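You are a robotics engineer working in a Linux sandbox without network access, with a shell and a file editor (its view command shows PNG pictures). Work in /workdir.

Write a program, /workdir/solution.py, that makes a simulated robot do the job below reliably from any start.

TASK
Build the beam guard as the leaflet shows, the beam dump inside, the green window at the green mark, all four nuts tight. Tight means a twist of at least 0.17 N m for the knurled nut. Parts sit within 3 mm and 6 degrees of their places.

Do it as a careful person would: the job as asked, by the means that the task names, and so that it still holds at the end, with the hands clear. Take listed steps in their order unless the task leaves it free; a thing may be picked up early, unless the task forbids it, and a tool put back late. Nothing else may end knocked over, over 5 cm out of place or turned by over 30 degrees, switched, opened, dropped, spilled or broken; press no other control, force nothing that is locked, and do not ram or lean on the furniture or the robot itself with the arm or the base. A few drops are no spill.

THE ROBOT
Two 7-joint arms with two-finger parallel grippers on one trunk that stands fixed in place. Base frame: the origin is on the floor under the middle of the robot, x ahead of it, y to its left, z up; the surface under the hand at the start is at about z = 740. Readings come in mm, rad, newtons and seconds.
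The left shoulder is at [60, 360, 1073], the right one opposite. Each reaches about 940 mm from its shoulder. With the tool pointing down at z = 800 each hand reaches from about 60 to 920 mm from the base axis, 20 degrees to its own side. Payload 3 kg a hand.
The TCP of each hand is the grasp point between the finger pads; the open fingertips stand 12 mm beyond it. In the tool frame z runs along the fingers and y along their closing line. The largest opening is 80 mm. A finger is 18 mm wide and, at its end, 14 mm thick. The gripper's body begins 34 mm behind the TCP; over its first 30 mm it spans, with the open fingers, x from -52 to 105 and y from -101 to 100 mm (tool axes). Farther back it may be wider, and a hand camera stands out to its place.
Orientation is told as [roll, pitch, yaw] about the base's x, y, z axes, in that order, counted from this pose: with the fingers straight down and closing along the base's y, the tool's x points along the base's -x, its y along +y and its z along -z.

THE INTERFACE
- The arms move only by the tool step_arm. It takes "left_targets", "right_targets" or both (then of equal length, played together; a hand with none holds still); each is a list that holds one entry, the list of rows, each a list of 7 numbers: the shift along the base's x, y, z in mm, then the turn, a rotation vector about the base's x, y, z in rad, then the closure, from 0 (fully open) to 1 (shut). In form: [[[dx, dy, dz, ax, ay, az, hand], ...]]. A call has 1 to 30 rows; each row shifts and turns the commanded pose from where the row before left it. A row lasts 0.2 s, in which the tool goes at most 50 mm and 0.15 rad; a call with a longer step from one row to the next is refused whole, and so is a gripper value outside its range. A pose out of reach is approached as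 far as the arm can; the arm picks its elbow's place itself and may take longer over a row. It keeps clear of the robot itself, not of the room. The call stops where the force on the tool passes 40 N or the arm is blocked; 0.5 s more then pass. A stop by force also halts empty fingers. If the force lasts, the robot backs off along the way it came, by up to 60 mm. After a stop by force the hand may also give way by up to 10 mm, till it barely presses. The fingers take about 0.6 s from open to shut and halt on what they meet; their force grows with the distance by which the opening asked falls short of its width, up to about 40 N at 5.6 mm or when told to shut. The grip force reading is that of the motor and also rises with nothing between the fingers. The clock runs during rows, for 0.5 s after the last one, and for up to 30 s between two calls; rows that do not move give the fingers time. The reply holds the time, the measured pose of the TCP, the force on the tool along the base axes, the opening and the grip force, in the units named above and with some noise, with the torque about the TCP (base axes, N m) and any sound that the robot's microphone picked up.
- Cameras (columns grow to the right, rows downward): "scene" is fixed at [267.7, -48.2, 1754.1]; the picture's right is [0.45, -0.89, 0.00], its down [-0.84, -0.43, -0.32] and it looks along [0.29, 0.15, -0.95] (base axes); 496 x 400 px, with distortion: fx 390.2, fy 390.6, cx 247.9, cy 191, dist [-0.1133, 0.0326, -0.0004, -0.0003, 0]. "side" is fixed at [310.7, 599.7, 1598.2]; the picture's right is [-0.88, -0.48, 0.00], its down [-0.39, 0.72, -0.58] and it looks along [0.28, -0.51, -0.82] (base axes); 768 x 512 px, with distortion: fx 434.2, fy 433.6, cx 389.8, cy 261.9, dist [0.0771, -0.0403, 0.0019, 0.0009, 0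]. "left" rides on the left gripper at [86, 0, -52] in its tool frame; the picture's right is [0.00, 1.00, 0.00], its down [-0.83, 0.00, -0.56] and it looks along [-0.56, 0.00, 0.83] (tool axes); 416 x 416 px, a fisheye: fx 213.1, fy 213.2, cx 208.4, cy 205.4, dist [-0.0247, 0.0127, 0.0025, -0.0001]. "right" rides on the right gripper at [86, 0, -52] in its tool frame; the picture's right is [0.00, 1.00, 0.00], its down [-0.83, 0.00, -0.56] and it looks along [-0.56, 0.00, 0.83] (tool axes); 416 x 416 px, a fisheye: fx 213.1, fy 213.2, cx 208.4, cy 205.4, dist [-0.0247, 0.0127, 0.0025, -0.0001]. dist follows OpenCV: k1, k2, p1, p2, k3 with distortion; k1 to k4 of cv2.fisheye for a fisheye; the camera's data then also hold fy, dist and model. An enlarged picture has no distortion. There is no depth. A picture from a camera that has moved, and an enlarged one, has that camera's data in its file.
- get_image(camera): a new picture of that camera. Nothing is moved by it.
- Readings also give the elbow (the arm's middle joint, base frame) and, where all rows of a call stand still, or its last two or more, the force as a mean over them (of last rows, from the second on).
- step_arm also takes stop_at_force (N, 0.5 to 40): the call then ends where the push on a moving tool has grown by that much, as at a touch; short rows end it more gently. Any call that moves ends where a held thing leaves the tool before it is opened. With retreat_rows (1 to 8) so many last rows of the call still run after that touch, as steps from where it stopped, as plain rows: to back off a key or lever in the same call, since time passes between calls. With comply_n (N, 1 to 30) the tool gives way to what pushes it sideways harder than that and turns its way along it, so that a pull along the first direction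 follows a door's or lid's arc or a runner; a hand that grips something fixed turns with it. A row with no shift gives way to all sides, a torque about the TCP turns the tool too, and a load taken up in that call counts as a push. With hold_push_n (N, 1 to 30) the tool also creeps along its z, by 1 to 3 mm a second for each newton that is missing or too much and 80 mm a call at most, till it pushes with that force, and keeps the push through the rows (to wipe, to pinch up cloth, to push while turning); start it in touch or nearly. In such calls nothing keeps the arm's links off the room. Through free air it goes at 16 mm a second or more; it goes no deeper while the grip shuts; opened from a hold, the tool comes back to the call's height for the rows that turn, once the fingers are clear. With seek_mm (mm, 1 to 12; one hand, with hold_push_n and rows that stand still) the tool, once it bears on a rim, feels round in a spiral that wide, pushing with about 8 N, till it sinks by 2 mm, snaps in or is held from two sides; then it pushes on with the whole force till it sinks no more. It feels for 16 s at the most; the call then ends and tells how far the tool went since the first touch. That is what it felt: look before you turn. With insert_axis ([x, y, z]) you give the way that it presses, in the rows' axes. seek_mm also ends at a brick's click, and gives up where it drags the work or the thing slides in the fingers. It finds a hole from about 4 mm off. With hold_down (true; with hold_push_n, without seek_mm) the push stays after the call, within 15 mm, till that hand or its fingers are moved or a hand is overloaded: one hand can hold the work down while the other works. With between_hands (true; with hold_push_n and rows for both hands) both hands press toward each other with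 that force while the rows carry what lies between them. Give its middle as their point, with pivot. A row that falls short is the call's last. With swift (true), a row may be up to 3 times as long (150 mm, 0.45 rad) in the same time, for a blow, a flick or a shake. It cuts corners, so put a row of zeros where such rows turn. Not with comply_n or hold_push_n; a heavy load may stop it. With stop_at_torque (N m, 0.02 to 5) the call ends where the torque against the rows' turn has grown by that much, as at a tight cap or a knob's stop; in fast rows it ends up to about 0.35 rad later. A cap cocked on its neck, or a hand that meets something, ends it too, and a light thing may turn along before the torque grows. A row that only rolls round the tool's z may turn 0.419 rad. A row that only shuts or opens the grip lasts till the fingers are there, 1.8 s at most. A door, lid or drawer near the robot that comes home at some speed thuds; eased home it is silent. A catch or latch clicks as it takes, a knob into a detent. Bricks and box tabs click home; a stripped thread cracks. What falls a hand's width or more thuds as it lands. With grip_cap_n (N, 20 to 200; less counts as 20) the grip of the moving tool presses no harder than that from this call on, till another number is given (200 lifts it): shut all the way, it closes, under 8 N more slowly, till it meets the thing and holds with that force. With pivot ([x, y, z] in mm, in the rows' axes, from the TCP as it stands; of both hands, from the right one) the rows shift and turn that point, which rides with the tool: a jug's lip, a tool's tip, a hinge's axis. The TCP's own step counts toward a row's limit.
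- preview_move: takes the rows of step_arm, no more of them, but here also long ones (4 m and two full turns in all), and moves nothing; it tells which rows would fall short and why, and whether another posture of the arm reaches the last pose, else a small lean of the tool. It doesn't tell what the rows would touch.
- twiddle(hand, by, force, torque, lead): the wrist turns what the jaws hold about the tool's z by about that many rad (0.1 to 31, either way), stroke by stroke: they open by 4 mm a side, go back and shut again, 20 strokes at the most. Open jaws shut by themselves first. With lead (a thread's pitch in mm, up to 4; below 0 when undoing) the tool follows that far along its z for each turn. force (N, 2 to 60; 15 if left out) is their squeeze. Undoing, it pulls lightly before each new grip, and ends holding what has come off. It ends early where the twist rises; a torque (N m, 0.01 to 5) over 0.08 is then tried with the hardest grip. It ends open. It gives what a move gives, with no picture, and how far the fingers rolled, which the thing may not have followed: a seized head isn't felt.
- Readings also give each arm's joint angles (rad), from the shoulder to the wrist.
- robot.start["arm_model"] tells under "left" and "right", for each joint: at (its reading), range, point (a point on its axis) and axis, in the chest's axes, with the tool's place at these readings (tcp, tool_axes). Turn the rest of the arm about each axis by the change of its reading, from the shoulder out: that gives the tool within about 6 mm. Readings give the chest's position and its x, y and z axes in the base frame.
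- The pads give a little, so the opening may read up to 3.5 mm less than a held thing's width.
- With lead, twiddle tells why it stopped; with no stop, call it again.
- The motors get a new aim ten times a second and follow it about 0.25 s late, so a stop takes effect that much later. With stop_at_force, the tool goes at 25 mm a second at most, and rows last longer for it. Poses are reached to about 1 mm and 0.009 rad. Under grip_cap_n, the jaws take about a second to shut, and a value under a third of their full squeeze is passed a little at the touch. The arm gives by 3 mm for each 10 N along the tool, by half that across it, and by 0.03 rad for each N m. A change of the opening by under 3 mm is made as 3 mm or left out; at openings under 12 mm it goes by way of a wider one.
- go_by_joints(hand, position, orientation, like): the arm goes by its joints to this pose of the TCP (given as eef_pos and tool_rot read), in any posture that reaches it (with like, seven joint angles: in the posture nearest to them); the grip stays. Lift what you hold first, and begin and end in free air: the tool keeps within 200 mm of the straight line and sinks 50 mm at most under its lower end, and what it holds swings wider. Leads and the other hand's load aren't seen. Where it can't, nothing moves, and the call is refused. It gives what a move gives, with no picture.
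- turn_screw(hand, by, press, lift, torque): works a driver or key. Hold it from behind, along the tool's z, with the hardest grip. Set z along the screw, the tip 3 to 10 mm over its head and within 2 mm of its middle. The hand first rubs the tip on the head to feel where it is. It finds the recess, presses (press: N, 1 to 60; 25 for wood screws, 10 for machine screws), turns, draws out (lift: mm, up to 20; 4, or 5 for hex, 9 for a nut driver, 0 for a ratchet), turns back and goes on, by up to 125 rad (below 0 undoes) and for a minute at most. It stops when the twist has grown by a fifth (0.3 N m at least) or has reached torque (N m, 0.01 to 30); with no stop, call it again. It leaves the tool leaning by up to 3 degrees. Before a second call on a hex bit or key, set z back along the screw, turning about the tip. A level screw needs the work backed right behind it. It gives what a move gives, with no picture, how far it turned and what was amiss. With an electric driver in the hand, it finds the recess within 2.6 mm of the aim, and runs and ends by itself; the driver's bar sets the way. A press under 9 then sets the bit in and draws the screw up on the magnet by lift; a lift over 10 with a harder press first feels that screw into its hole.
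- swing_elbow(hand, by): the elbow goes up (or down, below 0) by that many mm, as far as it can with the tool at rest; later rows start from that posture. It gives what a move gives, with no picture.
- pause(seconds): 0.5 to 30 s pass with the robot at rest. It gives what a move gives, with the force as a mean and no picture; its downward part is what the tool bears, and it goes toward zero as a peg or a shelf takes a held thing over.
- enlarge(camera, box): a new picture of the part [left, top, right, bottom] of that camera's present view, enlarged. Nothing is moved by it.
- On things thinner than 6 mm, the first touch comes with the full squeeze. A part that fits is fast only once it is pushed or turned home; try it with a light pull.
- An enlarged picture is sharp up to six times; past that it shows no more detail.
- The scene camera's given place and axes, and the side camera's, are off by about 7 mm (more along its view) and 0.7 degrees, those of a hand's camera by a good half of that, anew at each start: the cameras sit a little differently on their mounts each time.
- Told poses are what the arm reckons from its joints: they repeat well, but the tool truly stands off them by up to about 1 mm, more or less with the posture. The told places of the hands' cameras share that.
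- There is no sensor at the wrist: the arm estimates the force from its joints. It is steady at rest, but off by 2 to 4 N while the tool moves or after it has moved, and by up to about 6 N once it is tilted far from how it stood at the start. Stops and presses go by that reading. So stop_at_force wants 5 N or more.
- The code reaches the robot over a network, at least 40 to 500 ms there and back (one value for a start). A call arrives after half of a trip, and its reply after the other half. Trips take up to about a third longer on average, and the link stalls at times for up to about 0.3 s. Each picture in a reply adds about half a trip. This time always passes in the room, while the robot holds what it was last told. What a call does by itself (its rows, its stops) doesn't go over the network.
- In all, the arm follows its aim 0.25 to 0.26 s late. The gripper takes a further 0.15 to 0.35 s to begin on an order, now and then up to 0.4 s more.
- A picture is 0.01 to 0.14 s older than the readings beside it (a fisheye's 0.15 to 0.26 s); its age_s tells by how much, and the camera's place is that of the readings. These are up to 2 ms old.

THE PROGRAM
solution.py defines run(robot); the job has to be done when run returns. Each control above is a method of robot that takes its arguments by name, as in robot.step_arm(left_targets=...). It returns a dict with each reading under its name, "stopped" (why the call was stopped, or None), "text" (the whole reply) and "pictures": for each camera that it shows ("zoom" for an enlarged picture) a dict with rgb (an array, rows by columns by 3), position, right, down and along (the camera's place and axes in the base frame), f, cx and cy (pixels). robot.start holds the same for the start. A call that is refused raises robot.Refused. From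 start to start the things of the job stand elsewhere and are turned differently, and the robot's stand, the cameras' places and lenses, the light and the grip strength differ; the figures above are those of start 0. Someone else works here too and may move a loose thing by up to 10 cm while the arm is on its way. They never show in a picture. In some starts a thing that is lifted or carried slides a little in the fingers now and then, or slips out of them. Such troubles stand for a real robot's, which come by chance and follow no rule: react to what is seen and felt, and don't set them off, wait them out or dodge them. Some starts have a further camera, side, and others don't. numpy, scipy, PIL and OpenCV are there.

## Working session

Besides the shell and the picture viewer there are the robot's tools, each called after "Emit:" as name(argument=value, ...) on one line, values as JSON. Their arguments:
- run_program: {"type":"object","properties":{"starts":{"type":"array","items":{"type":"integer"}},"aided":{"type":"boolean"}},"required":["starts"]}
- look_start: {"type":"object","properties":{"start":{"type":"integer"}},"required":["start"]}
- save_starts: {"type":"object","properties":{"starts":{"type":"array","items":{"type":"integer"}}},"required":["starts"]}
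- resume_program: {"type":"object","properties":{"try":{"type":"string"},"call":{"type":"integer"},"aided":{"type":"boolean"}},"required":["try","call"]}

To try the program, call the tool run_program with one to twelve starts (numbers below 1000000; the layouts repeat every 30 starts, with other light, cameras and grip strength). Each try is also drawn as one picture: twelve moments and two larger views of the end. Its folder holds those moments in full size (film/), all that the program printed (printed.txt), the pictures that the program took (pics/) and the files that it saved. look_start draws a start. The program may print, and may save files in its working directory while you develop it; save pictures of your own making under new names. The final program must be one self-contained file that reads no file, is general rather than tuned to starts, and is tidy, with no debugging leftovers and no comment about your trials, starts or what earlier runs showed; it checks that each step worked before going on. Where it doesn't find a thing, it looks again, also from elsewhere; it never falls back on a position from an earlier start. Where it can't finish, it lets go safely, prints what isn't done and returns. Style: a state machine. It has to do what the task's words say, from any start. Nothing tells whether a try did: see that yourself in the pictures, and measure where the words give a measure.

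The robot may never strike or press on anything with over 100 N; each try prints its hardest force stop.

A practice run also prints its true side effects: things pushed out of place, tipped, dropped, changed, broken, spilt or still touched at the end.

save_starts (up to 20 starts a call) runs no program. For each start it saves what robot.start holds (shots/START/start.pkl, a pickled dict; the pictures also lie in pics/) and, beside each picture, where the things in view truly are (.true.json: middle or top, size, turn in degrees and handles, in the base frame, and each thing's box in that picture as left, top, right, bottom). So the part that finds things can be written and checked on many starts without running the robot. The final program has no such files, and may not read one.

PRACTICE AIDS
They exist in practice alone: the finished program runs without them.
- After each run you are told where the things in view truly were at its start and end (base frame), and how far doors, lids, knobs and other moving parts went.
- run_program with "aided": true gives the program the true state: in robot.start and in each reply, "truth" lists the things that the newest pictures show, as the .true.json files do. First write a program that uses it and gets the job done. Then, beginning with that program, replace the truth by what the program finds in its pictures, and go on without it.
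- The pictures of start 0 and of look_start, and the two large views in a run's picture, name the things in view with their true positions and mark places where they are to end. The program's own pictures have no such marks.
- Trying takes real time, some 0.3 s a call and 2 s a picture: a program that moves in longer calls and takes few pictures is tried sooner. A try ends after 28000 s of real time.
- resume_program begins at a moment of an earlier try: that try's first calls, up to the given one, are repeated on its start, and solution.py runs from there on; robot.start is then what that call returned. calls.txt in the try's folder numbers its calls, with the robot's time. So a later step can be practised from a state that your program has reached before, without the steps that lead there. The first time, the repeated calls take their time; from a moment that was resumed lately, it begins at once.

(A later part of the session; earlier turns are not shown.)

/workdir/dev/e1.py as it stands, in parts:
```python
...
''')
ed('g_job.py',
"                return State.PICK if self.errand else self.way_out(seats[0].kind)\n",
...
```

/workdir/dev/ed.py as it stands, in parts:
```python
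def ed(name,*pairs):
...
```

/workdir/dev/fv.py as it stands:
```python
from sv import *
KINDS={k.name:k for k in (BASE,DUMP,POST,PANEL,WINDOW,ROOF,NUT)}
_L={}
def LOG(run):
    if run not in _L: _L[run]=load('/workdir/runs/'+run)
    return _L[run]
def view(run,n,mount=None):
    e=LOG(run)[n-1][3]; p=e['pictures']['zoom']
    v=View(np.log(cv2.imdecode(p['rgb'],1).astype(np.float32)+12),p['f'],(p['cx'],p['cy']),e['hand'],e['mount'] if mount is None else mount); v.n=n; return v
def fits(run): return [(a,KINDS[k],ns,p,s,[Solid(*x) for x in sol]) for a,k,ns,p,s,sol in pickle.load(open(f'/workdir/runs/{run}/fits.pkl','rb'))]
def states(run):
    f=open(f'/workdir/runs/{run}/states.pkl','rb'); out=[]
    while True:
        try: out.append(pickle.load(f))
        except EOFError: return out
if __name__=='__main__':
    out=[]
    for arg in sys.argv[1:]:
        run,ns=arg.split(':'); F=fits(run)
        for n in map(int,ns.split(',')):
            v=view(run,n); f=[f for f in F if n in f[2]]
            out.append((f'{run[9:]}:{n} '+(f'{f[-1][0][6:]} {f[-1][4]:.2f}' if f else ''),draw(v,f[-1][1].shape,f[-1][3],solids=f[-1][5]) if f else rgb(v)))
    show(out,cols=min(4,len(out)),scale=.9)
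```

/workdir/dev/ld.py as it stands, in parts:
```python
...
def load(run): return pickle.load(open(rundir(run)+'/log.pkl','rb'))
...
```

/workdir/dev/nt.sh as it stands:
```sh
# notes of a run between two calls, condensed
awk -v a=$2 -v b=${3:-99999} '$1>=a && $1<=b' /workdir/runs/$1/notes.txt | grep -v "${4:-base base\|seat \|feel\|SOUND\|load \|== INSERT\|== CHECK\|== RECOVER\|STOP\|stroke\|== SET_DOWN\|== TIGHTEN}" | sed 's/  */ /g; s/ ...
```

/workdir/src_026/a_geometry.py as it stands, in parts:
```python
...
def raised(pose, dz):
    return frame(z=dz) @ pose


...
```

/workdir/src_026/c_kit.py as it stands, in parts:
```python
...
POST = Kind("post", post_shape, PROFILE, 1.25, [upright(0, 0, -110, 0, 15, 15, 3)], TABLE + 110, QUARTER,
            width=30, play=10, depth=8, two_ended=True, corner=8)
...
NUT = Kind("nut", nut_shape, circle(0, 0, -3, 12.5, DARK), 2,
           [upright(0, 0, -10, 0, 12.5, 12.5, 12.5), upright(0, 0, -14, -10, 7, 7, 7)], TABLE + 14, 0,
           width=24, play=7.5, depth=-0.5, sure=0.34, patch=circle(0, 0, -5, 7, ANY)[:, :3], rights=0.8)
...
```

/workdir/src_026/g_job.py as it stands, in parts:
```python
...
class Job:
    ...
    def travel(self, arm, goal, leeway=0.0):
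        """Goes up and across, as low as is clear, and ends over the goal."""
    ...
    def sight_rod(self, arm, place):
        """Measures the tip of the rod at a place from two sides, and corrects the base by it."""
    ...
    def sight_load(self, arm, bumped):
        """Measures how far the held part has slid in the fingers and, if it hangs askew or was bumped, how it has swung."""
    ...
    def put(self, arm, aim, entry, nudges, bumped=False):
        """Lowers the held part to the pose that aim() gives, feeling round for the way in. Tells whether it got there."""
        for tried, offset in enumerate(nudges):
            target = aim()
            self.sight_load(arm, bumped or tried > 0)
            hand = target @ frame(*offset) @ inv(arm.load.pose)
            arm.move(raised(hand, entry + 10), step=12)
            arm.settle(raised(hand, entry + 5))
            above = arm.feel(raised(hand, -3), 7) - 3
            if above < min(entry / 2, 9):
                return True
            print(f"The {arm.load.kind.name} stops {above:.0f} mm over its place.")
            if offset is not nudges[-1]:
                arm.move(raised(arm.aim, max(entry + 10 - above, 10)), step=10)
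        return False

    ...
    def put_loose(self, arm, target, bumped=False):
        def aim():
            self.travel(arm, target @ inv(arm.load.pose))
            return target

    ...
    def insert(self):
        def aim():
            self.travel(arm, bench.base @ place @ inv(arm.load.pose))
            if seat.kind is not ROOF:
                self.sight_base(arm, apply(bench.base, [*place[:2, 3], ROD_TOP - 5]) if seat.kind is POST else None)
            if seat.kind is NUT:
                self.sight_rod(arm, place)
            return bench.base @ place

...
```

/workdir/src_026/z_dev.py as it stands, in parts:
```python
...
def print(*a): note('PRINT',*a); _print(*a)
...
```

```bash
cd /workdir/dev; for r in 026_start130 026_start120; do n=$(grep "The post stops" ../runs/$r/notes.txt | head -1 | cut -d' ' -f1); grep "mount" ../runs/$r/notes.txt | sed 's/  */ /g'; awk -v a=$((n-35)) -v b=$((n+75)) '$1>=a && $1<=b' ../runs/$r/notes.txt | grep -v "== INS\|== CHECK\|PRINT" | sed 's/  */ /g; s/\[ /[/g' | cut -c1-150 | head -28; done
```

```text
32 35 mount left [-5.45 0.02 -8.24 -0.02 0.18 -0.04] [ 652.14 -0.27 754. -0. 0. -171.05]
44 59 mount right [-2.21 -0.9 -3.3 -0.12 -0.17 -0.25] [ 652.76 -0.17 754. -0. 0. -171.08]
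190 299 seat post 0.84 [-62.36 -61.77 105.21 0. -0. 90.45]
190 299 == PICK post right [506.23 -239.76 850.24 -0. -0. 46.03] -> [722.79 -51.74 858.87 -0. 0. -171.05] strain 4.9
194 311 base base 0.75 [652.82 -0.12 754.43 0. -170.97] d [-0.92 0.12 0.43 0.08]
199 319 loose post 0.94 [506.03 -239.78 849.58 0. 46.24] d [-0.08 -0.01 -0.04 -0. ]
201 323 feel 0.0 [-1. 0.2 0.6]
203 324 loose post 0.91 [505.82 -239.9 850.51 -0. 46.51] d [0.03 -0.06 0.11 -0. ]
207 331 feel 0.0 [-0.1 -0.7 1.7]
213 340 base base 0.75 [653.84 -0.04 754.53 0. -170.93] d [-1.02 0.09 0.53 0.04]
214 340 load post 0.85 [0.37 0.24 8.13 -0.03 0. 0.05]
224 356 feel 61.4 [-1.2 -1.2 0.8]
229 360 base base 0.75 [654.7 -0.47 755.01 0. -170.6 ] d [-0.78 0.56 1.01 0.33]
230 360 load post 0.88 [0.37 0.26 8.14 0. -0.01 0.1 ]
236 371 feel 82.2 [-1.2 -0.4 -1.3]
241 375 base base 0.77 [654.81 -0.34 754.99 0. -170.5 ] d [-0.13 -0.11 0.99 0.1 ]
242 375 load post 0.88 [0.37 0.26 8.12 -0.01 -0.01 0.12]
247 385 feel 86.0 [-2.3 -1.4 -1.2]
252 389 base base 0.76 [654.15 -0.38 754.43 0. -170.64] d [0.66 -0.07 0.43 -0.15]
253 389 load post 0.90 [0.37 0.27 8.11 -0.03 -0. 0.15]
260 398 feel 133.2 [-1.2 -1.7 -0.8]
265 400 base base 0.71 [654.19 -0.61 754.5 0. -170.6 ] d [0. 0.23 0.5 0.04]
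266 400 load post 0.89 [0.37 0.26 8.12 0.01 -0. 0.12]
271 407 feel 133.2 [-1. -1.3 1.4]
276 410 base base 0.72 [654.86 -0.22 755.07 0. -170.59] d [-0.73 -0.27 1.07 0.01]
277 410 load post 0.88 [0.37 0.26 8.19 0. -0. 0.12]
284 421 feel 98.6 [-2.6 -0.7 0. ]
289 424 base base 0.78 [654.59 -0.33 754.89 0. -170.67] d [0.28 0.07 0.89 -0.07]
290 424 load post 0.88 [0.37 0.26 8.16 0. -0. 0.14]
296 432 feel 132.7 [-0.2 0.4 0.5]
32 45 mount left [ 2.2 -2.54 8.2 -0.06 0.21 0.33] [590.02 38.78 754. -0. -0. -86.99]
44 73 mount right [-1.34 2.68 -0.35 0.38 -0.19 -0.11] [590.57 38.58 754. -0. -0. -86.91]
189 354 base base 0.92 [590.15 38.93 754.09 -0. -86.98] d [-0.18 0.11 0.09 0.06]
192 356 seat post 0.87 [-61.71 62.35 105.15 -0. -0. 89.93]
192 356 == PICK post right [454.53 -66.04 850. 0. 0. 58.49] -> [655.33 -19.71 859.09 0. 0. 93.02] strain 4.8
196 367 base base 0.90 [590.76 38.85 754.37 -0. -86.96] d [0.11 0.6 0.37 0.01]
201 373 loose post 0.89 [454.99 -65.51 849.48 0. 58.38] d [0.7 -0.06 -0.52 3.9 ]
203 378 feel 0.0 [1.5 0.1 0.9]
205 379 loose post 0.92 [454.95 -65.69 850.22 0. 58.34] d [0.05 0.08 0.09 0. ]
207 385 feel 0.0 [-0.8 -1.4 1.1]
213 392 base base 0.69 [590.14 40.44 753.16 -0. -86.54] d [-1.62 -0.53 -0.84 0.43]
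214 392 load post 0.87 [-0.52 -0.06 8.24 -0. 0.11 -0.17]
221 403 feel 134.4 [0.6 -0.9 0.9]
226 407 base base 0.68 [589.93 40.17 753.12 -0. -86.52] d [0.25 -0.23 -0.88 0.01]
227 407 load post 0.95 [-0.52 -0.06 8.24 -0. 0.11 -0.16]
234 418 feel 134.3 [0. 0.2 1.7]
239 422 base base 0.71 [590.25 40.28 753.43 -0. -86.58] d [-0.09 0.33 -0.57 -0.06]
240 422 load post 0.95 [-0.52 -0.07 8.24 -0.01 0.11 -0.14]
245 431 feel 133.9 [0.1 -0.3 1.4]
250 434 base base 0.69 [590.32 40.34 753.19 -0. -86.56] d [-0.05 0.08 -0.81 0.02]
251 434 load post 0.96 [-0.52 -0.06 8.24 -0.01 0.11 -0.14]
256 443 feel 134.3 [0.2 0.2 2. ]
261 447 base base 0.70 [590.07 40.05 753.22 -0. -86.55] d [0.28 -0.27 -0.78 0.01]
262 447 load post 0.96 [-0.52 -0.06 8.25 -0.01 0.11 -0.14]
267 456 feel 134.3 [-0.4 -0.9 1. ]
272 459 base base 0.69 [590.43 40.3 753.2 -0. -86.56] d [-0.23 0.37 -0.8 -0.01]
273 459 load post 0.96 [-0.52 -0.06 8.26 0. 0.11 -0.15]
281 481 feel 4.5 [-0.3 -2.9 -0.5]
286 486 base base 0.85 [590.53 39.1 753.67 -0. -86.95] d [1.21 0.03 -0.33 -0.39]
289 489 seat post 0.84 [62.04 61.84 105.73 0. -0. -179.39]
```

```bash
cd /workdir/dev; python3 fv.py 026_start120:212,213 026_start130:240,241
```

```text
(no output)
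```

View /workdir/tmp/a.png

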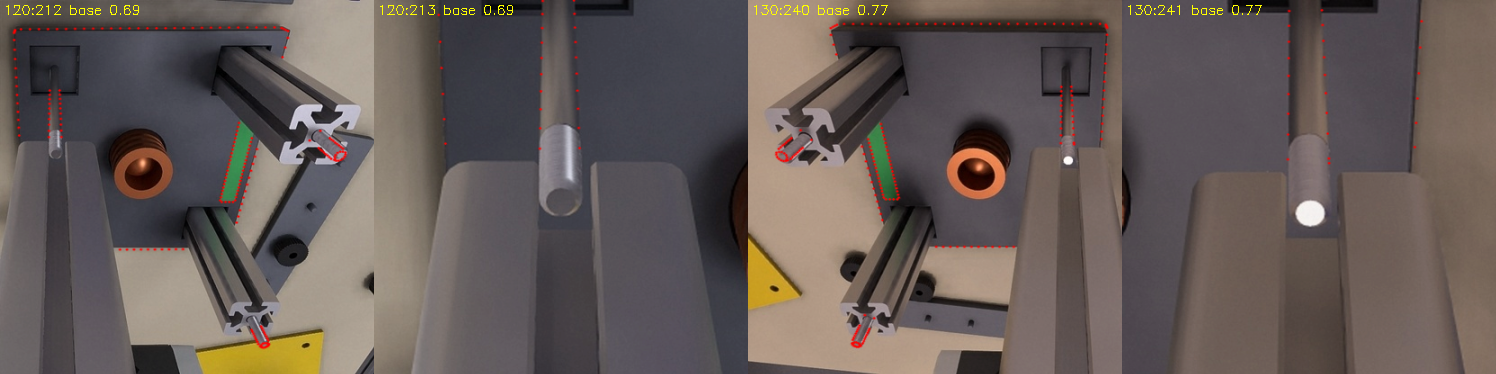

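```bash
cd /workdir/dev; cat > t51.py <<'E'
import re,glob,numpy as np,collections,sys
D=collections.defaultdict(collections.Counter)
for f in sorted(sum([glob.glob(f'/workdir/runs/{r}_*/notes.txt') for r in sys.argv[1:]],[])):
    kind=None;k=None
    for l in open(f):
        m=re.match(r'\d+ \d+ == (\w+) ?(.*?) ?(left|right)? ?(\[|$)',l)
        if m:
            if k is not None and m.group(1)=='CHECK': D[kind][k]+=1
            if k is not None and m.group(1)=='RECOVER': D[kind]['x%d'%k]+=1
            k=0 if m.group(1)=='INSERT' else None
            if m.group(1)=='PICK': kind=m.group(2)
        if 'stops' in l and k is not None: k+=1
for n,v in D.items(): print(n,sorted(v.items(),key=str))
E
python3 t51.py 020 021 022 025 026; W=170 sh nt.sh 026_start121 380 560 | head -30
```

```text
beam dump [('x0', 3), (0, 58), (1, 1), (3, 1)]
post [('x0', 6), ('x12', 1), (0, 230), (1, 5), (5, 1)]
blue panel [(0, 173)]
green window [('x0', 2), (0, 56)]
roof [('x0', 3), (0, 56)]
nut [('x0', 2), (0, 194), (1, 20), (2, 3), (3, 2), (4, 3), (5, 3)]
395 662 == PICK green window right [548.85 -301.36 848.67 -0 -0 91] -> [443 -125 857 0 -0 89] strain 3.9
400 667 loose ndow 0.64 [548.35 -301.91 850 0 91]
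406 675 loose ndow 0.63 [548.62 -301.86 850 -0 91]
412 685 PRINT INSERT: the green window has slipped out
417 695 == SEARCH
438 713 hunt 0.77 17s
438 713 strays green window [440. -259. 759.][-73 4 -83]
438 713 PRINT PLAN: no green window is to be had
442 744 == SURVEY
462 759 parts roof[427 94 770 0] nut[289 -169 755 0] nut[316 -57 755 0] nut[381 241 756 0] nut[361 -312 763 0] leaf [1049. -564. -0.] [810 -96 -0] [790 468 -0]
462 759 hunt 0.44 0.42 0.48 15s
462 759 strays green window [436. -226. 858.][-3 5 40] [425 -111 793][0 0 90]
462 759 == SEARCH
485 812 hunt 0.58 18s
485 812 strays green window [440. -259. 758.][-73 3 -83]
485 812 PRINT PLAN: no green window is to be had
489 843 == SURVEY
509 858 parts roof[427 94 770 0] nut[316 -57 754 0] nut[381 241 754 0] nut[289 -169 757 0] nut[362 -313 756 0] leaf [1049. -564. -0.] [810 -96 -0] [790 468 -0]
509 858 hunt 0.75 0.43 0.53 18s
509 858 strays green window [416. -151. 807.][19 13 -87] [429 -248 834][-64 -13 4]
509 858 == SEARCH
532 911 hunt 0.58 17s
532 911 strays green window [440. -259. 758.][-73 3 -83]
532 911 PRINT PLAN: no green window is to be had
536 942 == SURVEY
556 957 parts roof[427 94 772 0] nut[316 -57 754 0] nut[381 241 753 0] nut[288 -168 751 0] nut[362 -312 756 0] leaf [1049. -564. -0.] [810 -96 -0] [790 468 -0]
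556 957 hunt 0.77 0.35 10s
556 957 strays green window [440. -259. 760.][-74 4 -83] [419 -142 805][17 22 -86]
556 957 == SEARCH
```

View /workdir/runs/026_start121/film.png

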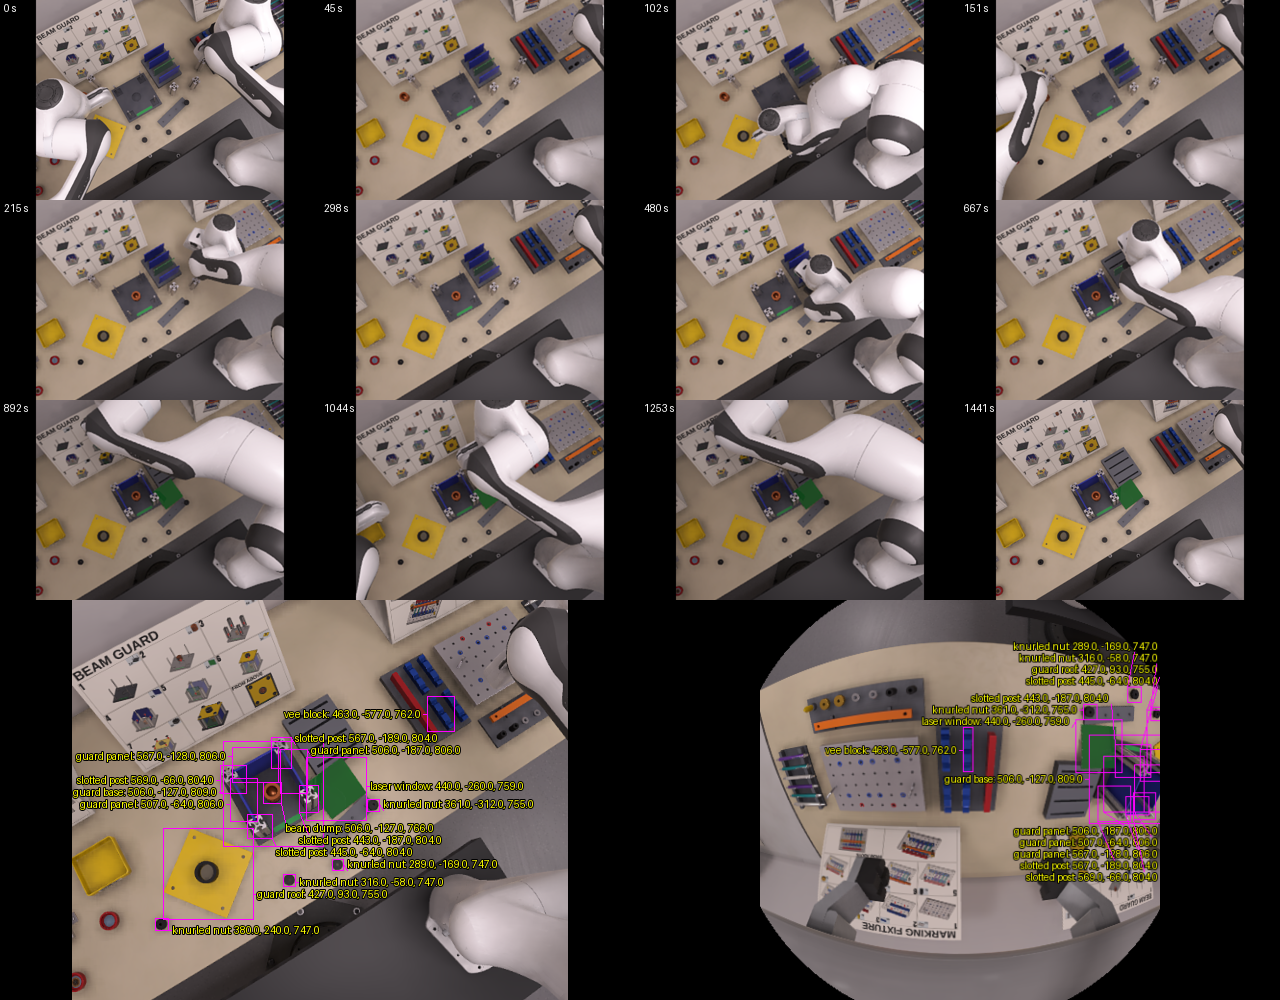

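```bash
cd /workdir/dev; python3 - <<'E'
from ed import ed
ed('g_job.py','''        """Lowers the held part to the pose that aim() gives, feeling round for the way in. Tells whether it got there."""
        for tried, offset in enumerate(nudges):
            target = aim()
            self.sight_load(arm, bumped or tried > 0)
''','''        """Lowers the held part to the pose that aim gives, feeling round for the way in. Tells whether it got there."""
        for missed, offset in enumerate(nudges):
            target = aim(missed)
            self.sight_load(arm, bumped or missed > 0)
''','''        def aim():
            self.travel(arm, target @ inv(arm.load.pose))''','''        def aim(_):
            self.travel(arm, target @ inv(arm.load.pose))''',
'''        def aim():
            self.travel(arm, bench.base @ place @ inv(arm.load.pose))
''','''        def aim(missed):
            by_rod = seat.kind is NUT or (seat.kind is POST and missed)
            self.travel(arm, raised(bench.base @ place, 170 if by_rod and seat.kind is POST else 0) @ inv(arm.load.pose))
''','''            if seat.kind is NUT:
                self.sight_rod(arm, place)''','''            if by_rod:
                self.sight_rod(arm, place)''')
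E
cat ../src/x_ex.py ../src/w_ex.py; python3 - <<'E'
import pickle
s=pickle.load(open('/workdir/shots/1/start.pkl','rb')); print(s['arm_model']['right']['range'])
E
```

```text
def restore(robot,run,n,state='plan'):
    global REC,JOB,RNG
    s0=pickle.load(open(f'/workdir/shots/{int(run.split("start")[1])%30}/start.pkl','rb'))
    log=pickle.load(open(f'/workdir/runs/{run}/log.pkl','rb')); f=open(f'/workdir/runs/{run}/states.pkl','rb'); ST=[]
    try:
        while True: ST.append(pickle.load(f))
    except EOFError: pass
    REC=Rec(robot); REC.start=s0; RNG=np.random.default_rng(0); JOB=j=Job(REC); b=j.bench
    s=[s for s in ST if s['n']==n and s['state']==state][-1]; B=s['bench']; K={k.name:k for k in PARTS}
    b.base=B['base']; b.fitted={SEATS[i]:p for i,p in B['fitted']}; b.loose=[Thing(K[k],p) for k,p in B['loose']]; b.leaflets=[Thing(LEAFLET,p) for p in B['leaflets']]
    b.room=[t['bench']['room'] for t in ST if t['n']<=n and t['bench']['room'] is not None][-1].astype(float); j.leads=[Thing(K[k],p) for k,p in s['leads']]
    e=robot.pause(seconds=.5); j.surveys=1; j.pulled=True
    for a,m in zip(j.arms,s['mounts']): a.mount=m; a.calibrated=True; a.read(e); a.aim=a.pose; a.closure=float(np.clip(1-a.gap/80,0,1)) if a.gap<78 else 0.
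    return j
def run(robot):
    try: experiment(robot)
    except Exception: note(traceback.format_exc()); _print(traceback.format_exc()[-600:])
    finally:
        pickle.dump(REC.log,open('log.pkl','wb')); pickle.dump(FITS,open('fits.pkl','wb')); open('notes.txt','w').write('\n'.join(LINES)+'\n')
def experiment(robot):
    j=restore(robot,'022_start85',227); b=j.bench
    th=[t for t in b.loose if t.tipped][0]; arm=j.arms[1]; j.clear_way(arm)
    for gap,deep,d,turn in ((60,3,(-25,-45),-.55),(60,1.5,(0,20),.4),(76,4,(0,-20),-.4)):
        ax=th.pose[:3,2]; yaw=wrap(np.arctan2(ax[1],ax[0])-QUARTER,np.pi)
        hand=frame(*th.middle[:2],TABLE+42,yaw)
        j.look_out(arm,hand); arm.open_to(gap)
        j.travel(arm,hand); arm.move(raised(hand,10),step=12); print('short',arm.feel(raised(hand,-8),6),arm.pose[2,3])
        arm.move(raised(arm.aim,-deep)); print(REC.log[-1][3]['right_ft_force'])
        arm.move(frame(*d)@arm.aim@frame(yaw=turn),step=5,turn=.05,stop_at_force=20); print(REC.log[-1][3]['right_ft_force'],S(arm.pose))
        j.look_out(arm,arm.aim); v=[arm.look(th.corners(),60)]; j.step_aside(arm,70); v.append(arm.look(th.corners(),60))
        m=th.middle; f=[measure(v,POST,frame(*(m+np.r_[d,0]),turn*k)@frame(*-m)@th.pose,(8,5,3,2),b.solids([th])) for k in (0,.3,.6,1)]; th.pose,s=best(f); print(gap,d,np.degrees(turn),th.middle-m,S(th.pose)[3:],s)
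[[-2.86234, 2.86234], [-1.72788, 1.72788], [-2.86234, 2.86234], [0.10472, 3.03687], [-2.86234, 2.86234], [-0.57596, 3.12414], [-3.64774, 2.07694]]
```

```bash
cd /workdir && ls && cat mk.sh && wc -l src/* && ls runs | tail -30
```

```text
dev
mk.sh
mont.py
pics
runs
shots
solution.py
src
src_017
src_018
src_020
src_026
start0
tmp
cd /workdir/src; cat a_*.py b_*.py c_*.py d_*.py e_*.py f_*.py g_*.py $1 | sed "s/^MODE=0/MODE=${2:-0}/" > ../solution.py; python3 -c "import sys; sys.path.insert(0,'/workdir'); import solution"
  123 src/a_geometry.py
  229 src/b_vision.py
  200 src/c_kit.py
  173 src/d_arm.py
  286 src/e_bench.py
  217 src/f_plan.py
  487 src/g_job.py
   12 src/w_ex.py
   20 src/x_ex.py
   21 src/y_ex.py
   89 src/z_dev.py
 1857 total
022_start87
022_start88
022_start89
022_start92
023_start85
024_start85
025_start101
025_start105
025_start108
025_start110
025_start114
025_start116
025_start119
025_start75
025_start85
025_start93
025_start94
025_start97
026_start120
026_start121
026_start122
026_start125
026_start126
026_start128
026_start129
026_start130
026_start132
026_start133
026_start136
026_start140
```

```bash
cd /workdir && cat src/g_job.py
```

```text
# ---------------------------------------------------------------- the job

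OVERHEAD = TABLE + 157      # above this, only the leaflets and the wall are in the way
LOOKOUT = TABLE + 240
NUDGES = [(0, 0), (0, 0), (0, 0.9), (0, -0.9), (1.3, 0), (-1.3, 0), (2.5, 0), (-2.5, 0), *product((1.3, -1.3), (1.7, -1.7))]
SEATED = 3.5                # a part that is seen higher than this over its place is not home
PATIENCE = 60               # the effort that may be spent without progress: 1 for a plan, 5 for a survey


class State(Enum):
    SURVEY = auto()
    SEARCH = auto()
    PLAN = auto()
    PULL = auto()
    DRAG = auto()
    PICK = auto()
    SET_DOWN = auto()
    INSERT = auto()
    CHECK = auto()
    TIGHTEN = auto()
    RECOVER = auto()
    DONE = auto()


class Job:
    def __init__(self, robot):
        self.robot = robot
        self.arms = [Arm(robot, "left"), Arm(robot, "right")]
        self.bench = Bench()
        self.planner = Planner(self.bench, self.arms)
        self.errand = None
        self.unchecked = None       # the errand whose part may be in its seat now
        self.leads = []             # missing parts, each at a place where it may be
        self.sighted_by = None      # the arm that measured the base last
        self.tightened = dict.fromkeys(STEPS[-1], 0)
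        self.surveys = 0
        self.pulled = False

    def run(self):
        state, record, stalled = State.SURVEY, 0, 0
        while state is not State.DONE and stalled < PATIENCE:
            try:
                state = getattr(self, state.name.lower())()
            except (Setback, self.robot.Refused) as trouble:
                print(f"{state.name}: {trouble}")
                state = State.RECOVER
            progress = len(self.bench.fitted) + sum(self.tightened.values())
            stalled = 0 if progress > record else stalled + {State.PLAN: 1, State.RECOVER: 1, State.SURVEY: 5}.get(state, 0)
            record = max(record, progress)
        self.finish()

    # ------------------------------------------------ getting about

    def travel(self, arm, goal, leeway=0.0):
        """Goes up and across, as low as is clear, and ends over the goal."""
        def room_along(route):
            poses = [pose for a, b in zip(route[1:], route[2:]) for pose in arm.path(a, b, 20, 0.2)]
            return min(12, *(clearance(apply(pose, skin), solids) for pose in poses))

        skin, solids = arm.skin(), self.bench.solids()
        floor = OVERHEAD - min((skin @ pose[2, :3]).min() for pose in (arm.aim, goal))
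        end = at_height(goal, max(floor, goal[2, 3]))
        routes = [[arm.aim, *(arm.within_reach(at_height(pose, max(z, pose[2, 3]))) for pose in (arm.aim, end)), end]
                  for z in (floor, max(floor, TABLE + 290), TABLE + 390)]
        route = max(routes, key=room_along)
        for pose in route[1:-1]:
            if norm(pose - arm.aim) > 1 and norm(pose - end) > 0.01:
                arm.move(pose, leeway=30)
        arm.move(end, rest=2, leeway=leeway)

    def park(self, arm):
        place = frame(400, 590 * arm.outward, TABLE + 360)
        if apart(arm.pose, place) > 60:
            self.travel(arm, place, 50)
            arm.unwind()

    def clear_way(self, arm):
        for other in self.arms:
            if other is not arm or other.wound:
                self.park(other)

    def look_out(self, arm, hand, height=LOOKOUT):
        """Takes the hand, upright, to a height over a pose, or as near as it reaches."""
        self.travel(arm, arm.within_reach(frame(*hand[:2, 3], height, yaw_of(hand))), 40)

    # ------------------------------------------------ measuring

    def calibrate(self, arm):
        base, views = at_height(self.bench.base, PLATE_TOP), []
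        self.clear_way(arm)
        for roll, aside in ((2.0, 0), (0.7, 60), (0.7, -60), (-0.7, 0), (-2.0, 0)):
            yaw = arm.middle_yaw(base) + roll * arm.outward
            self.look_out(arm, frame(*base[:3, 3], yaw) @ frame(30, aside), TABLE + 280)
            views.append(arm.look(apply(base, corners((88, 88, 0))), 20))
        mount, base, support = fit_mount(views, base_shape, base)
        if support < 0.4:
            raise Setback("the base is not where it was seen")
        arm.mount, arm.calibrated, self.bench.base, self.sighted_by = mount, True, base, arm

    def sight_base(self, arm, detail=None, fitted=None):
        """Measures the base anew from where the hand is, with a close view of the given point."""
        bench = self.bench
        views = [arm.look(Thing(BASE, bench.base).corners(), 10)]
        if detail is not None:
            views.append(arm.look(detail[None], 22))
        pose, support = best(bench.fit_base(views, bench.base, (*wide, 6, 4, *FINE), fitted) for wide in ((), (20, 10)))
        if support < 0.35:
            raise Setback("the base is not where it was seen")
        bench.base, self.sighted_by = pose, arm

    def sight_rod(self, arm, place):
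        """Measures the tip of the rod at a place from two sides, and corrects the base by it."""
        bench = self.bench
        rod = bench.base @ frame(*place[:2, 3])
        tip = apply(rod, [[0, 0, ROD_TOP - 6]])
        views = [arm.look(tip, 16)]
        self.step_aside(arm, 45)
        views.append(arm.look(tip, 16))
        solids = solids_of(bench.guard()[1:])
        pose, support = best(fit(views, rod_shape, rod @ frame(*shift), (3, 3, 1.5, 0, 0, 0), FINE, solids)
                             for shift in ((0, 0), *product((2, -2), repeat=2)))
        if support < 0.4:
            raise Setback("a rod is not where it was seen")
        bench.base = frame(*(pose - rod)[:3, 3]) @ bench.base

    def sight_load(self, arm, bumped):
        """Measures how far the held part has slid in the fingers and, if it hangs askew or was bumped, how it has swung."""
        kind, hold = arm.load.kind, inv(self.errand.grip)
        view = arm.look(Thing(kind, arm.pose @ arm.load.pose).corners(), 15)
        view.screen = arm.solids(load=False)
        found, turn = [], 0.01 if kind.period else 0
        for slid in (0, 4, 8, 12, 16):
            pose, support = fit([view], kind.shape, raised(view.hand @ hold, -slid), (0.02, 0.5, 6, 0.004, 0.001, turn), FINE)
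            found.append((pose, support - 0.003 * slid))
        for slid, swing in product((0, 8), (-0.3, -0.12, 0, 0.12, 0.3) if bumped or tilt_of(hold) > 0.3 else ()):
            start = raised(view.hand @ frame(pitch=swing) @ hold, -slid)
            pose, support = fit([view], kind.shape, start, (4, 0.5, 6, 0.005, 0.1, turn), (5, *FINE))
            found.append((pose, 0.72 * support))
        pose, support = best(found)
        if support < 0.6 * kind.sure:
            raise Setback(f"the {kind.name} does not sit in the fingers as it should")
        arm.load.pose = inv(view.hand) @ pose

    def view_loose(self, errand, gap):
        """Looks at the errand's part from two places over it, with the fingers opened for it."""
        arm, points = errand.arm, errand.thing.corners()
        self.look_out(arm, errand.origin @ errand.grip)
        arm.open_to(gap)
        first = arm.look(points, 20)
        self.step_aside(arm, 70)
        return [first, arm.look(points, 20)]

    def sight_loose(self, errand, views, reaches):
        """Measures the errand's part. Tells whether it lies as planned; if it is gone, it is to be searched for."""
        bench, thing, kind = self.bench, errand.thing, errand.thing.kind
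        solids = bench.solids([thing])
        pose, support = measure(views, kind, thing.pose, reaches, solids)
        _, latest = fit(views[-1:], kind.shape, pose, spread_of(kind, 0.5, 0.5, 0, 0), reaches[-1:], solids)
        if support < kind.sure + 0.14 or latest < kind.sure or not plausible(views, Thing(kind, pose), solids):
            print(f"The {kind.name} is not where it was seen.")
            bench.loose.remove(thing)
            bench.vain.append(thing)
            self.leads.append(thing)
            return False
        thing.pose, planned = pose, errand.origin
        errand.origin = kind.like(pose, planned)
        return norm((errand.origin - planned)[:3, 3]) < 5 and angle_between(errand.origin, planned) < 0.15

    def step_aside(self, arm, distance):
        """Moves the hand sideways for a second angle of view, to the side with more reach."""
        sides = [arm.aim @ frame(0, side * distance) for side in (1, -1)]
        self.travel(arm, max(sides, key=lambda pose: min(arm.slack(pose), 50) - abs(pose[0, 3] - 500) / 99), distance / 2)

    def sight_seat(self, arm, seat, guess):
        """Measures a part on the base from two places over it. Gives its pose on the base, or None if it is not there."""
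        bench = self.bench
        if seat.kind is not ROOF:
            self.sight_base(arm, fitted={**bench.fitted, seat: guess})
        part = Thing(seat.kind, bench.base @ guess)
        top = part.corners()[part.corners()[:, 2] > part.pose[2, 3] - 40]
        views = [arm.look(top, 15)]
        self.step_aside(arm, 80)
        views.append(arm.look(top, 15))
        solids, spread = solids_of(bench.guard_without(seat)), spread_of(seat.kind, 2, 6, 0, 0.04)
        pose, support = best(fit(views, seat.kind.shape, raised(part.pose, up), spread, FINE, solids) for up in (0, -3, 5))
        return inv(bench.base) @ pose if support > seat.kind.sure else None

    # ------------------------------------------------ states

    def survey(self):
        """Looks over the bench from four places, which differ each time."""
        bench, shots, known = self.bench, [], self.bench.loose
        dx, dy = 50 * np.sin(2.0 * self.surveys), 60 * np.sin(1.3 * self.surveys)
        self.surveys += 1
        for x, arm in product((436, 680), self.arms):
            self.look_out(arm, frame(x + dx, 215 * arm.outward + dy), TABLE + 390)
            shots.append((arm, arm.overview()))
        views = [view for _, view in shots]
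        if not bench.leaflets:
            bench.find_leaflets(views)
        bench.find_base(views)
        self.sighted_by = None
        for arm in self.arms:
            if not arm.calibrated:
                self.calibrate(arm)
        for arm, view in shots:
            view.pose = view.hand @ arm.mount
        if not bench.fitted:
            bench.find_leaflets(views)
        bench.map_room(views)
        bench.find_parts(views)
        self.leads = [thing for thing in known if all(apart(thing.pose, other.pose) > 20 for other in bench.loose)]
        for kind in filter(bench.lacking, PARTS):
            self.leads += bench.strays(views, kind, AREA, 0.15)[:bench.lacking(kind) + 1]
        return State.PLAN

    def search(self):
        """Looks from four sides round a place where a missing part may be."""
        bench, lead, views = self.bench, self.leads.pop(0), []
        x, y, _ = lead.middle
        place = frame(x, y, TABLE + 300)
        arm = min(self.arms, key=lambda arm: abs(norm(place[:2, 3] - arm.shoulder[:2]) - 480))
        self.clear_way(arm)
        arm.open_to(80)
        for roll in (2.2, 0.75, -0.75, -2.2):
            self.look_out(arm, place @ frame(yaw=arm.middle_yaw(place) + roll * arm.outward) @ frame(-90), place[2, 3])
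            views.append(arm.overview())
        found = bench.strays(views, lead.kind, (x - 220, y - 220, x + 220, y + 220), lead.kind.sure)
        bench.loose += found[:1]
        if not found:
            bench.vain.append(lead)
            self.leads = [other for other in self.leads if other.kind is not lead.kind or apart(other.pose, lead.pose) > 60]
        return State.PLAN

    def plan(self):
        bench, self.errand = self.bench, None
        self.leads = [lead for lead in self.leads if bench.lacking(lead.kind)]
        if self.unchecked:
            return State.CHECK
        if self.leads:
            return State.SEARCH
        if not self.pulled and not bench.fitted and (distance := self.planner.pull_needed()):
            self.errand = self.planner.shifting(self.planner.in_front_of_base(distance))
            return State.PICK if self.errand else State.PULL
        if any(seat in bench.fitted and not rounds for seat, rounds in self.tightened.items()):
            return State.TIGHTEN
        for step in STEPS:
            if seats := [seat for seat in step if seat not in bench.fitted]:
                self.errand = self.planner.next_errand(seats)
                if self.errand is None:
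                    return self.reconsider(seats[0].kind)
                return State.DRAG if self.errand.dragged else State.PICK
        return State.TIGHTEN if min(self.tightened.values()) < 2 else State.DONE

    def reconsider(self, kind):
        """When no part of this kind can be taken, has those searched for that were only seen from afar."""
        self.leads = [thing for thing in self.bench.loose if thing.kind is kind and not thing.examined]
        if not self.leads:
            raise Setback(f"no {kind.name} is to be had")
        self.bench.loose = [thing for thing in self.bench.loose if thing not in self.leads]
        return State.SEARCH

    def pull(self):
        """Draws the bare base into reach with the shut fingers in its round pocket."""
        bench = self.bench
        start, distance = bench.base, self.planner.pull_needed()
        hands = [at_height(start, PLATE_TOP + 8.5) @ turn for turn in QUARTERS]
        _, *rods = Thing(BASE, start).solids()
        solids = bench.solids(guard=[]) + rods
        arm, hand = min(product(self.arms, hands), key=lambda pair: self.planner.strain(*pair, 0, 40, solids))
        self.clear_way(arm)
        self.look_out(arm, hand)
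        self.sight_base(arm)
        hand = bench.base @ inv(start) @ hand
        arm.open_to(0)
        arm.move(raised(hand, 15), step=12)
        if arm.feel(hand, 7) > 2:
            raise Setback("the fingers missed the pocket")
        self.pulled = True
        arm.move(frame(-distance - 11) @ hand, step=3, stop_at_force=30)
        arm.move(frame(11) @ arm.aim)
        bench.base = frame(*(arm.pose - hand)[:2, 3]) @ bench.base
        self.look_out(arm, arm.aim)
        arm.open_to(80)
        self.sight_base(arm)
        return State.PLAN

    def drag(self):
        """Slides a lying post along the bench under the fingertips."""
        errand, arm, post = self.errand, self.errand.arm, self.errand.thing
        self.clear_way(arm)
        if not self.sight_loose(errand, self.view_loose(errand, SPAN), COARSE):
            return State.PLAN
        hand = errand.origin @ errand.grip
        self.travel(arm, hand)
        if arm.feel(raised(hand, 15), 14, step=12) > 3 or not 1 < arm.feel(raised(hand, -8), 6) < 16:
            raise Setback("the fingertips did not come down on the post")
        hand = arm.pose
        arm.move(raised(hand, -4))
        arm.move(errand.target @ inv(errand.origin) @ arm.aim, step=5, turn=0.05, stop_at_force=20)
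        post.pose, post.shifted = at_height(arm.pose, hand[2, 3]) @ inv(hand) @ post.pose, False
        self.planner.failed.append(errand.target @ errand.grip)
        arm.move(raised(arm.aim, 30), step=10)
        return State.PLAN

    def pick(self):
        errand, bench = self.errand, self.bench
        arm, thing, kind = errand.arm, errand.thing, errand.thing.kind
        self.clear_way(arm)
        if errand.seat and (self.sighted_by is not arm or kind is ROOF):
            self.look_out(arm, frame(*bench.base[:3, 3], yaw_of(errand.target @ errand.grip)))
            self.sight_base(arm)
        views = self.view_loose(errand, kind.opening)
        if not self.sight_loose(errand, views, COARSE):
            return State.PLAN
        near = backed(errand.origin @ errand.grip, 45)
        self.travel(arm, near)
        if arm.feel(near, 14, step=12) > 3:
            raise Setback("the hand met something on its way down")
        arm.settle(near)
        if not self.sight_loose(errand, [views[1], arm.look(thing.corners(), 10)], FINE):
            return State.PLAN
        hand = errand.origin @ errand.grip
        arm.settle(backed(hand, min(kind.depth + 20 + 15 * thing.tipped, 45)))
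        if arm.feel(hand, 7) > 3:
            raise Setback(f"the fingers met something beside the {kind.name}")
        errand.grip = inv(errand.origin) @ arm.pose
        arm.open_to(0)
        if not arm.holds(kind):
            raise Setback(f"the fingers did not close on the {kind.name}")
        bench.loose.remove(thing)
        arm.load = Thing(kind, inv(errand.grip))
        arm.move(raised(arm.aim, 30), step=8)
        return State.INSERT if errand.seat else State.SET_DOWN

    def put(self, arm, aim, entry, nudges, bumped=False):
        """Lowers the held part to the pose that aim gives, feeling round for the way in. Tells whether it got there."""
        for missed, offset in enumerate(nudges):
            target = aim(missed)
            self.sight_load(arm, bumped or missed > 0)
            hand = target @ frame(*offset) @ inv(arm.load.pose)
            arm.move(raised(hand, entry + 10), step=12)
            arm.settle(raised(hand, entry + 5))
            above = arm.feel(raised(hand, -3), 7) - 3
            if above < min(entry / 2, 9):
                return True
            print(f"The {arm.load.kind.name} stops {above:.0f} mm over its place.")
            if offset is not nudges[-1]:
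                arm.move(raised(arm.aim, max(entry + 10 - above, 10)), step=10)
        return False

    def let_go(self, arm):
        arm.open_to(arm.load.kind.opening)
        arm.move(backed(arm.aim, 30), step=10)

    def put_loose(self, arm, target, bumped=False):
        def aim(_):
            self.travel(arm, target @ inv(arm.load.pose))
            return target

        thing = Thing(arm.load.kind, target, shifted=True)
        self.put(arm, aim, 25, NUDGES[1:4], bumped)
        self.let_go(arm)
        if tilt_of(target) < thing.kind.rights + 0.1:
            thing.pose = frame(*thing.middle[:2], thing.kind.top, yaw_of(target))
        self.bench.loose.append(thing)

    def set_down(self):
        self.put_loose(self.errand.arm, raised(self.errand.target, -3))
        return State.PLAN

    def insert(self):
        def aim(missed):
            by_rod = seat.kind is NUT or (seat.kind is POST and missed)
            self.travel(arm, raised(bench.base @ place, 170 if by_rod and seat.kind is POST else 0) @ inv(arm.load.pose))
            if seat.kind is not ROOF:
                self.sight_base(arm, apply(bench.base, [*place[:2, 3], ROD_TOP - 5]) if seat.kind is POST else None)
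            if by_rod:
                self.sight_rod(arm, place)
            return bench.base @ place

        bench, arm, seat, place = self.bench, self.errand.arm, self.errand.seat, self.errand.place
        if not self.put(arm, aim, seat.entry, NUDGES[:3] if seat.kind.rack else NUDGES):
            raise Setback(f"the {seat.kind.name} does not go in")
        self.unchecked = self.errand
        self.let_go(arm)
        return State.CHECK

    def check(self):
        """Looks whether the part is in its seat. If it sits badly it counts as loose, to be taken again."""
        errand, bench = self.unchecked, self.bench
        arm, seat = errand.arm, errand.seat
        guess = seat.kind.like(raised(seat.pose, seat.thread), errand.place)
        self.clear_way(arm)
        self.look_out(arm, bench.base @ guess @ errand.grip)
        pose = self.sight_seat(arm, seat, guess)
        self.unchecked = None
        if pose is None:
            self.leads.insert(0, Thing(seat.kind, bench.base @ guess))
            return State.PLAN
        error = untwist(inv(guess) @ pose)
        if norm(error[:2]) < 4 and error[2] < SEATED and abs(error[5]) < 0.09:
            bench.fitted[seat] = pose
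        else:
            bench.loose.append(Thing(seat.kind, bench.base @ pose))
        return State.PLAN

    def tighten(self):
        """Turns a nut down stroke by stroke, until it has withstood the twist twice and is seen to sit on the roof."""
        bench = self.bench
        seat = min((seat for seat in self.tightened if seat in bench.fitted), key=self.tightened.get)
        solids = bench.solids(guard=bench.guard_without(seat))
        nut = bench.base @ bench.fitted[seat]
        arm, sweep = max(((arm, self.planner.sweep(arm, nut, solids)) for arm in self.arms),
                         key=lambda pair: len(pair[1]) + 6 * (pair[0] is self.sighted_by))
        if len(sweep) < 3:
            raise Setback("there is no room to turn a nut")
        self.clear_way(arm)
        self.look_out(arm, sweep[0], OVERHEAD + 30)
        arm.open_to(NUT.opening)
        self.sight_nut(arm, seat, 0)
        nut = bench.base @ bench.fitted[seat]
        first = raised(frame(*nut[:3, 3], yaw_of(sweep[0])), 2)
        stroke = arm.roll(sweep[0]) - arm.roll(sweep[-1])
        self.travel(arm, first)
        arm.settle(raised(first, 20))
        if arm.feel(first, 7) > 3:
            raise Setback("the fingers met something beside the nut")
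        left, gently = max(nut[2, 3] - (bench.base @ seat.pose)[2, 3], 0), self.tightened[seat] > 0
        held, turned = 0, 0.0
        while held < 2 and turned < 2 * np.pi * (left + 2.5):
            arm.move(raised(first, -min(turned / (2 * np.pi), left)))
            arm.open_to(0)
            if not arm.holds(NUT):
                raise Setback("the fingers did not close on the nut")
            start, limit = arm.roll(arm.pose), float(np.clip(0.01 * arm.squeeze, 0.2, 0.25))
            angle, pace = (min(stroke, 1.2), 0.06) if gently else (stroke, 0.41)
            gently = arm.move(arm.aim @ frame(yaw=-angle), turn=pace, stop_at_torque=limit)
            given = start - arm.roll(arm.pose)
            turned, held = turned + given, held + 1 if gently and given < 0.5 else 0
            arm.open_to(NUT.opening)
            arm.move(arm.aim @ frame(yaw=start - arm.roll(arm.aim)), turn=0.41)
        self.look_out(arm, arm.aim, OVERHEAD + 30)
        self.sight_nut(arm, seat, left)
        tight = held == 2 and bench.fitted[seat][2, 3] < seat.pose[2, 3] + SEATED
        self.tightened[seat] = self.tightened[seat] + 1 if tight else 0
        return State.PLAN

    def sight_nut(self, arm, seat, sunk):
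        pose = self.sight_seat(arm, seat, raised(self.bench.fitted[seat], -sunk))
        if pose is None:
            raise Setback("a nut is not to be seen on its rod")
        self.bench.fitted[seat] = pose

    def recover(self):
        """Puts back what is still held, notes where a part fell, and takes the hands up."""
        errand, fallen = self.errand, None
        for arm in self.arms:
            if arm.load and arm.holds(arm.load.kind):
                self.put_loose(arm, errand.origin, bumped=True)
            if arm.load:
                fallen = Thing(arm.load.kind, arm.pose @ arm.load.pose)
                self.leads += [fallen, errand.thing]
            if arm.closure == 1:
                arm.open_to(max(arm.gap + 14, 18))
            self.park(arm)
            arm.open_to(80)
        if fallen:
            self.unchecked = errand if errand.seat and apart(fallen.pose, errand.target) < 25 else None
            return State.PLAN
        if errand:
            self.planner.failed += [errand.origin @ errand.grip, errand.target @ errand.grip]
        self.errand = None
        return State.SURVEY

    def finish(self):
        try:
            self.recover()
        except (Setback, self.robot.Refused) as trouble:
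            print(f"The hands could not be cleared: {trouble}")
        undone = [f"{seat.kind.name} not fitted" for seat in SEATS if seat not in self.bench.fitted]
        undone += ["nut not tight" for seat, rounds in self.tightened.items() if seat in self.bench.fitted and not rounds]
        print("Not done: " + ", ".join(undone) if undone else "The beam guard is built and its nuts are tight.")


def run(robot):
    Job(robot).run()
```

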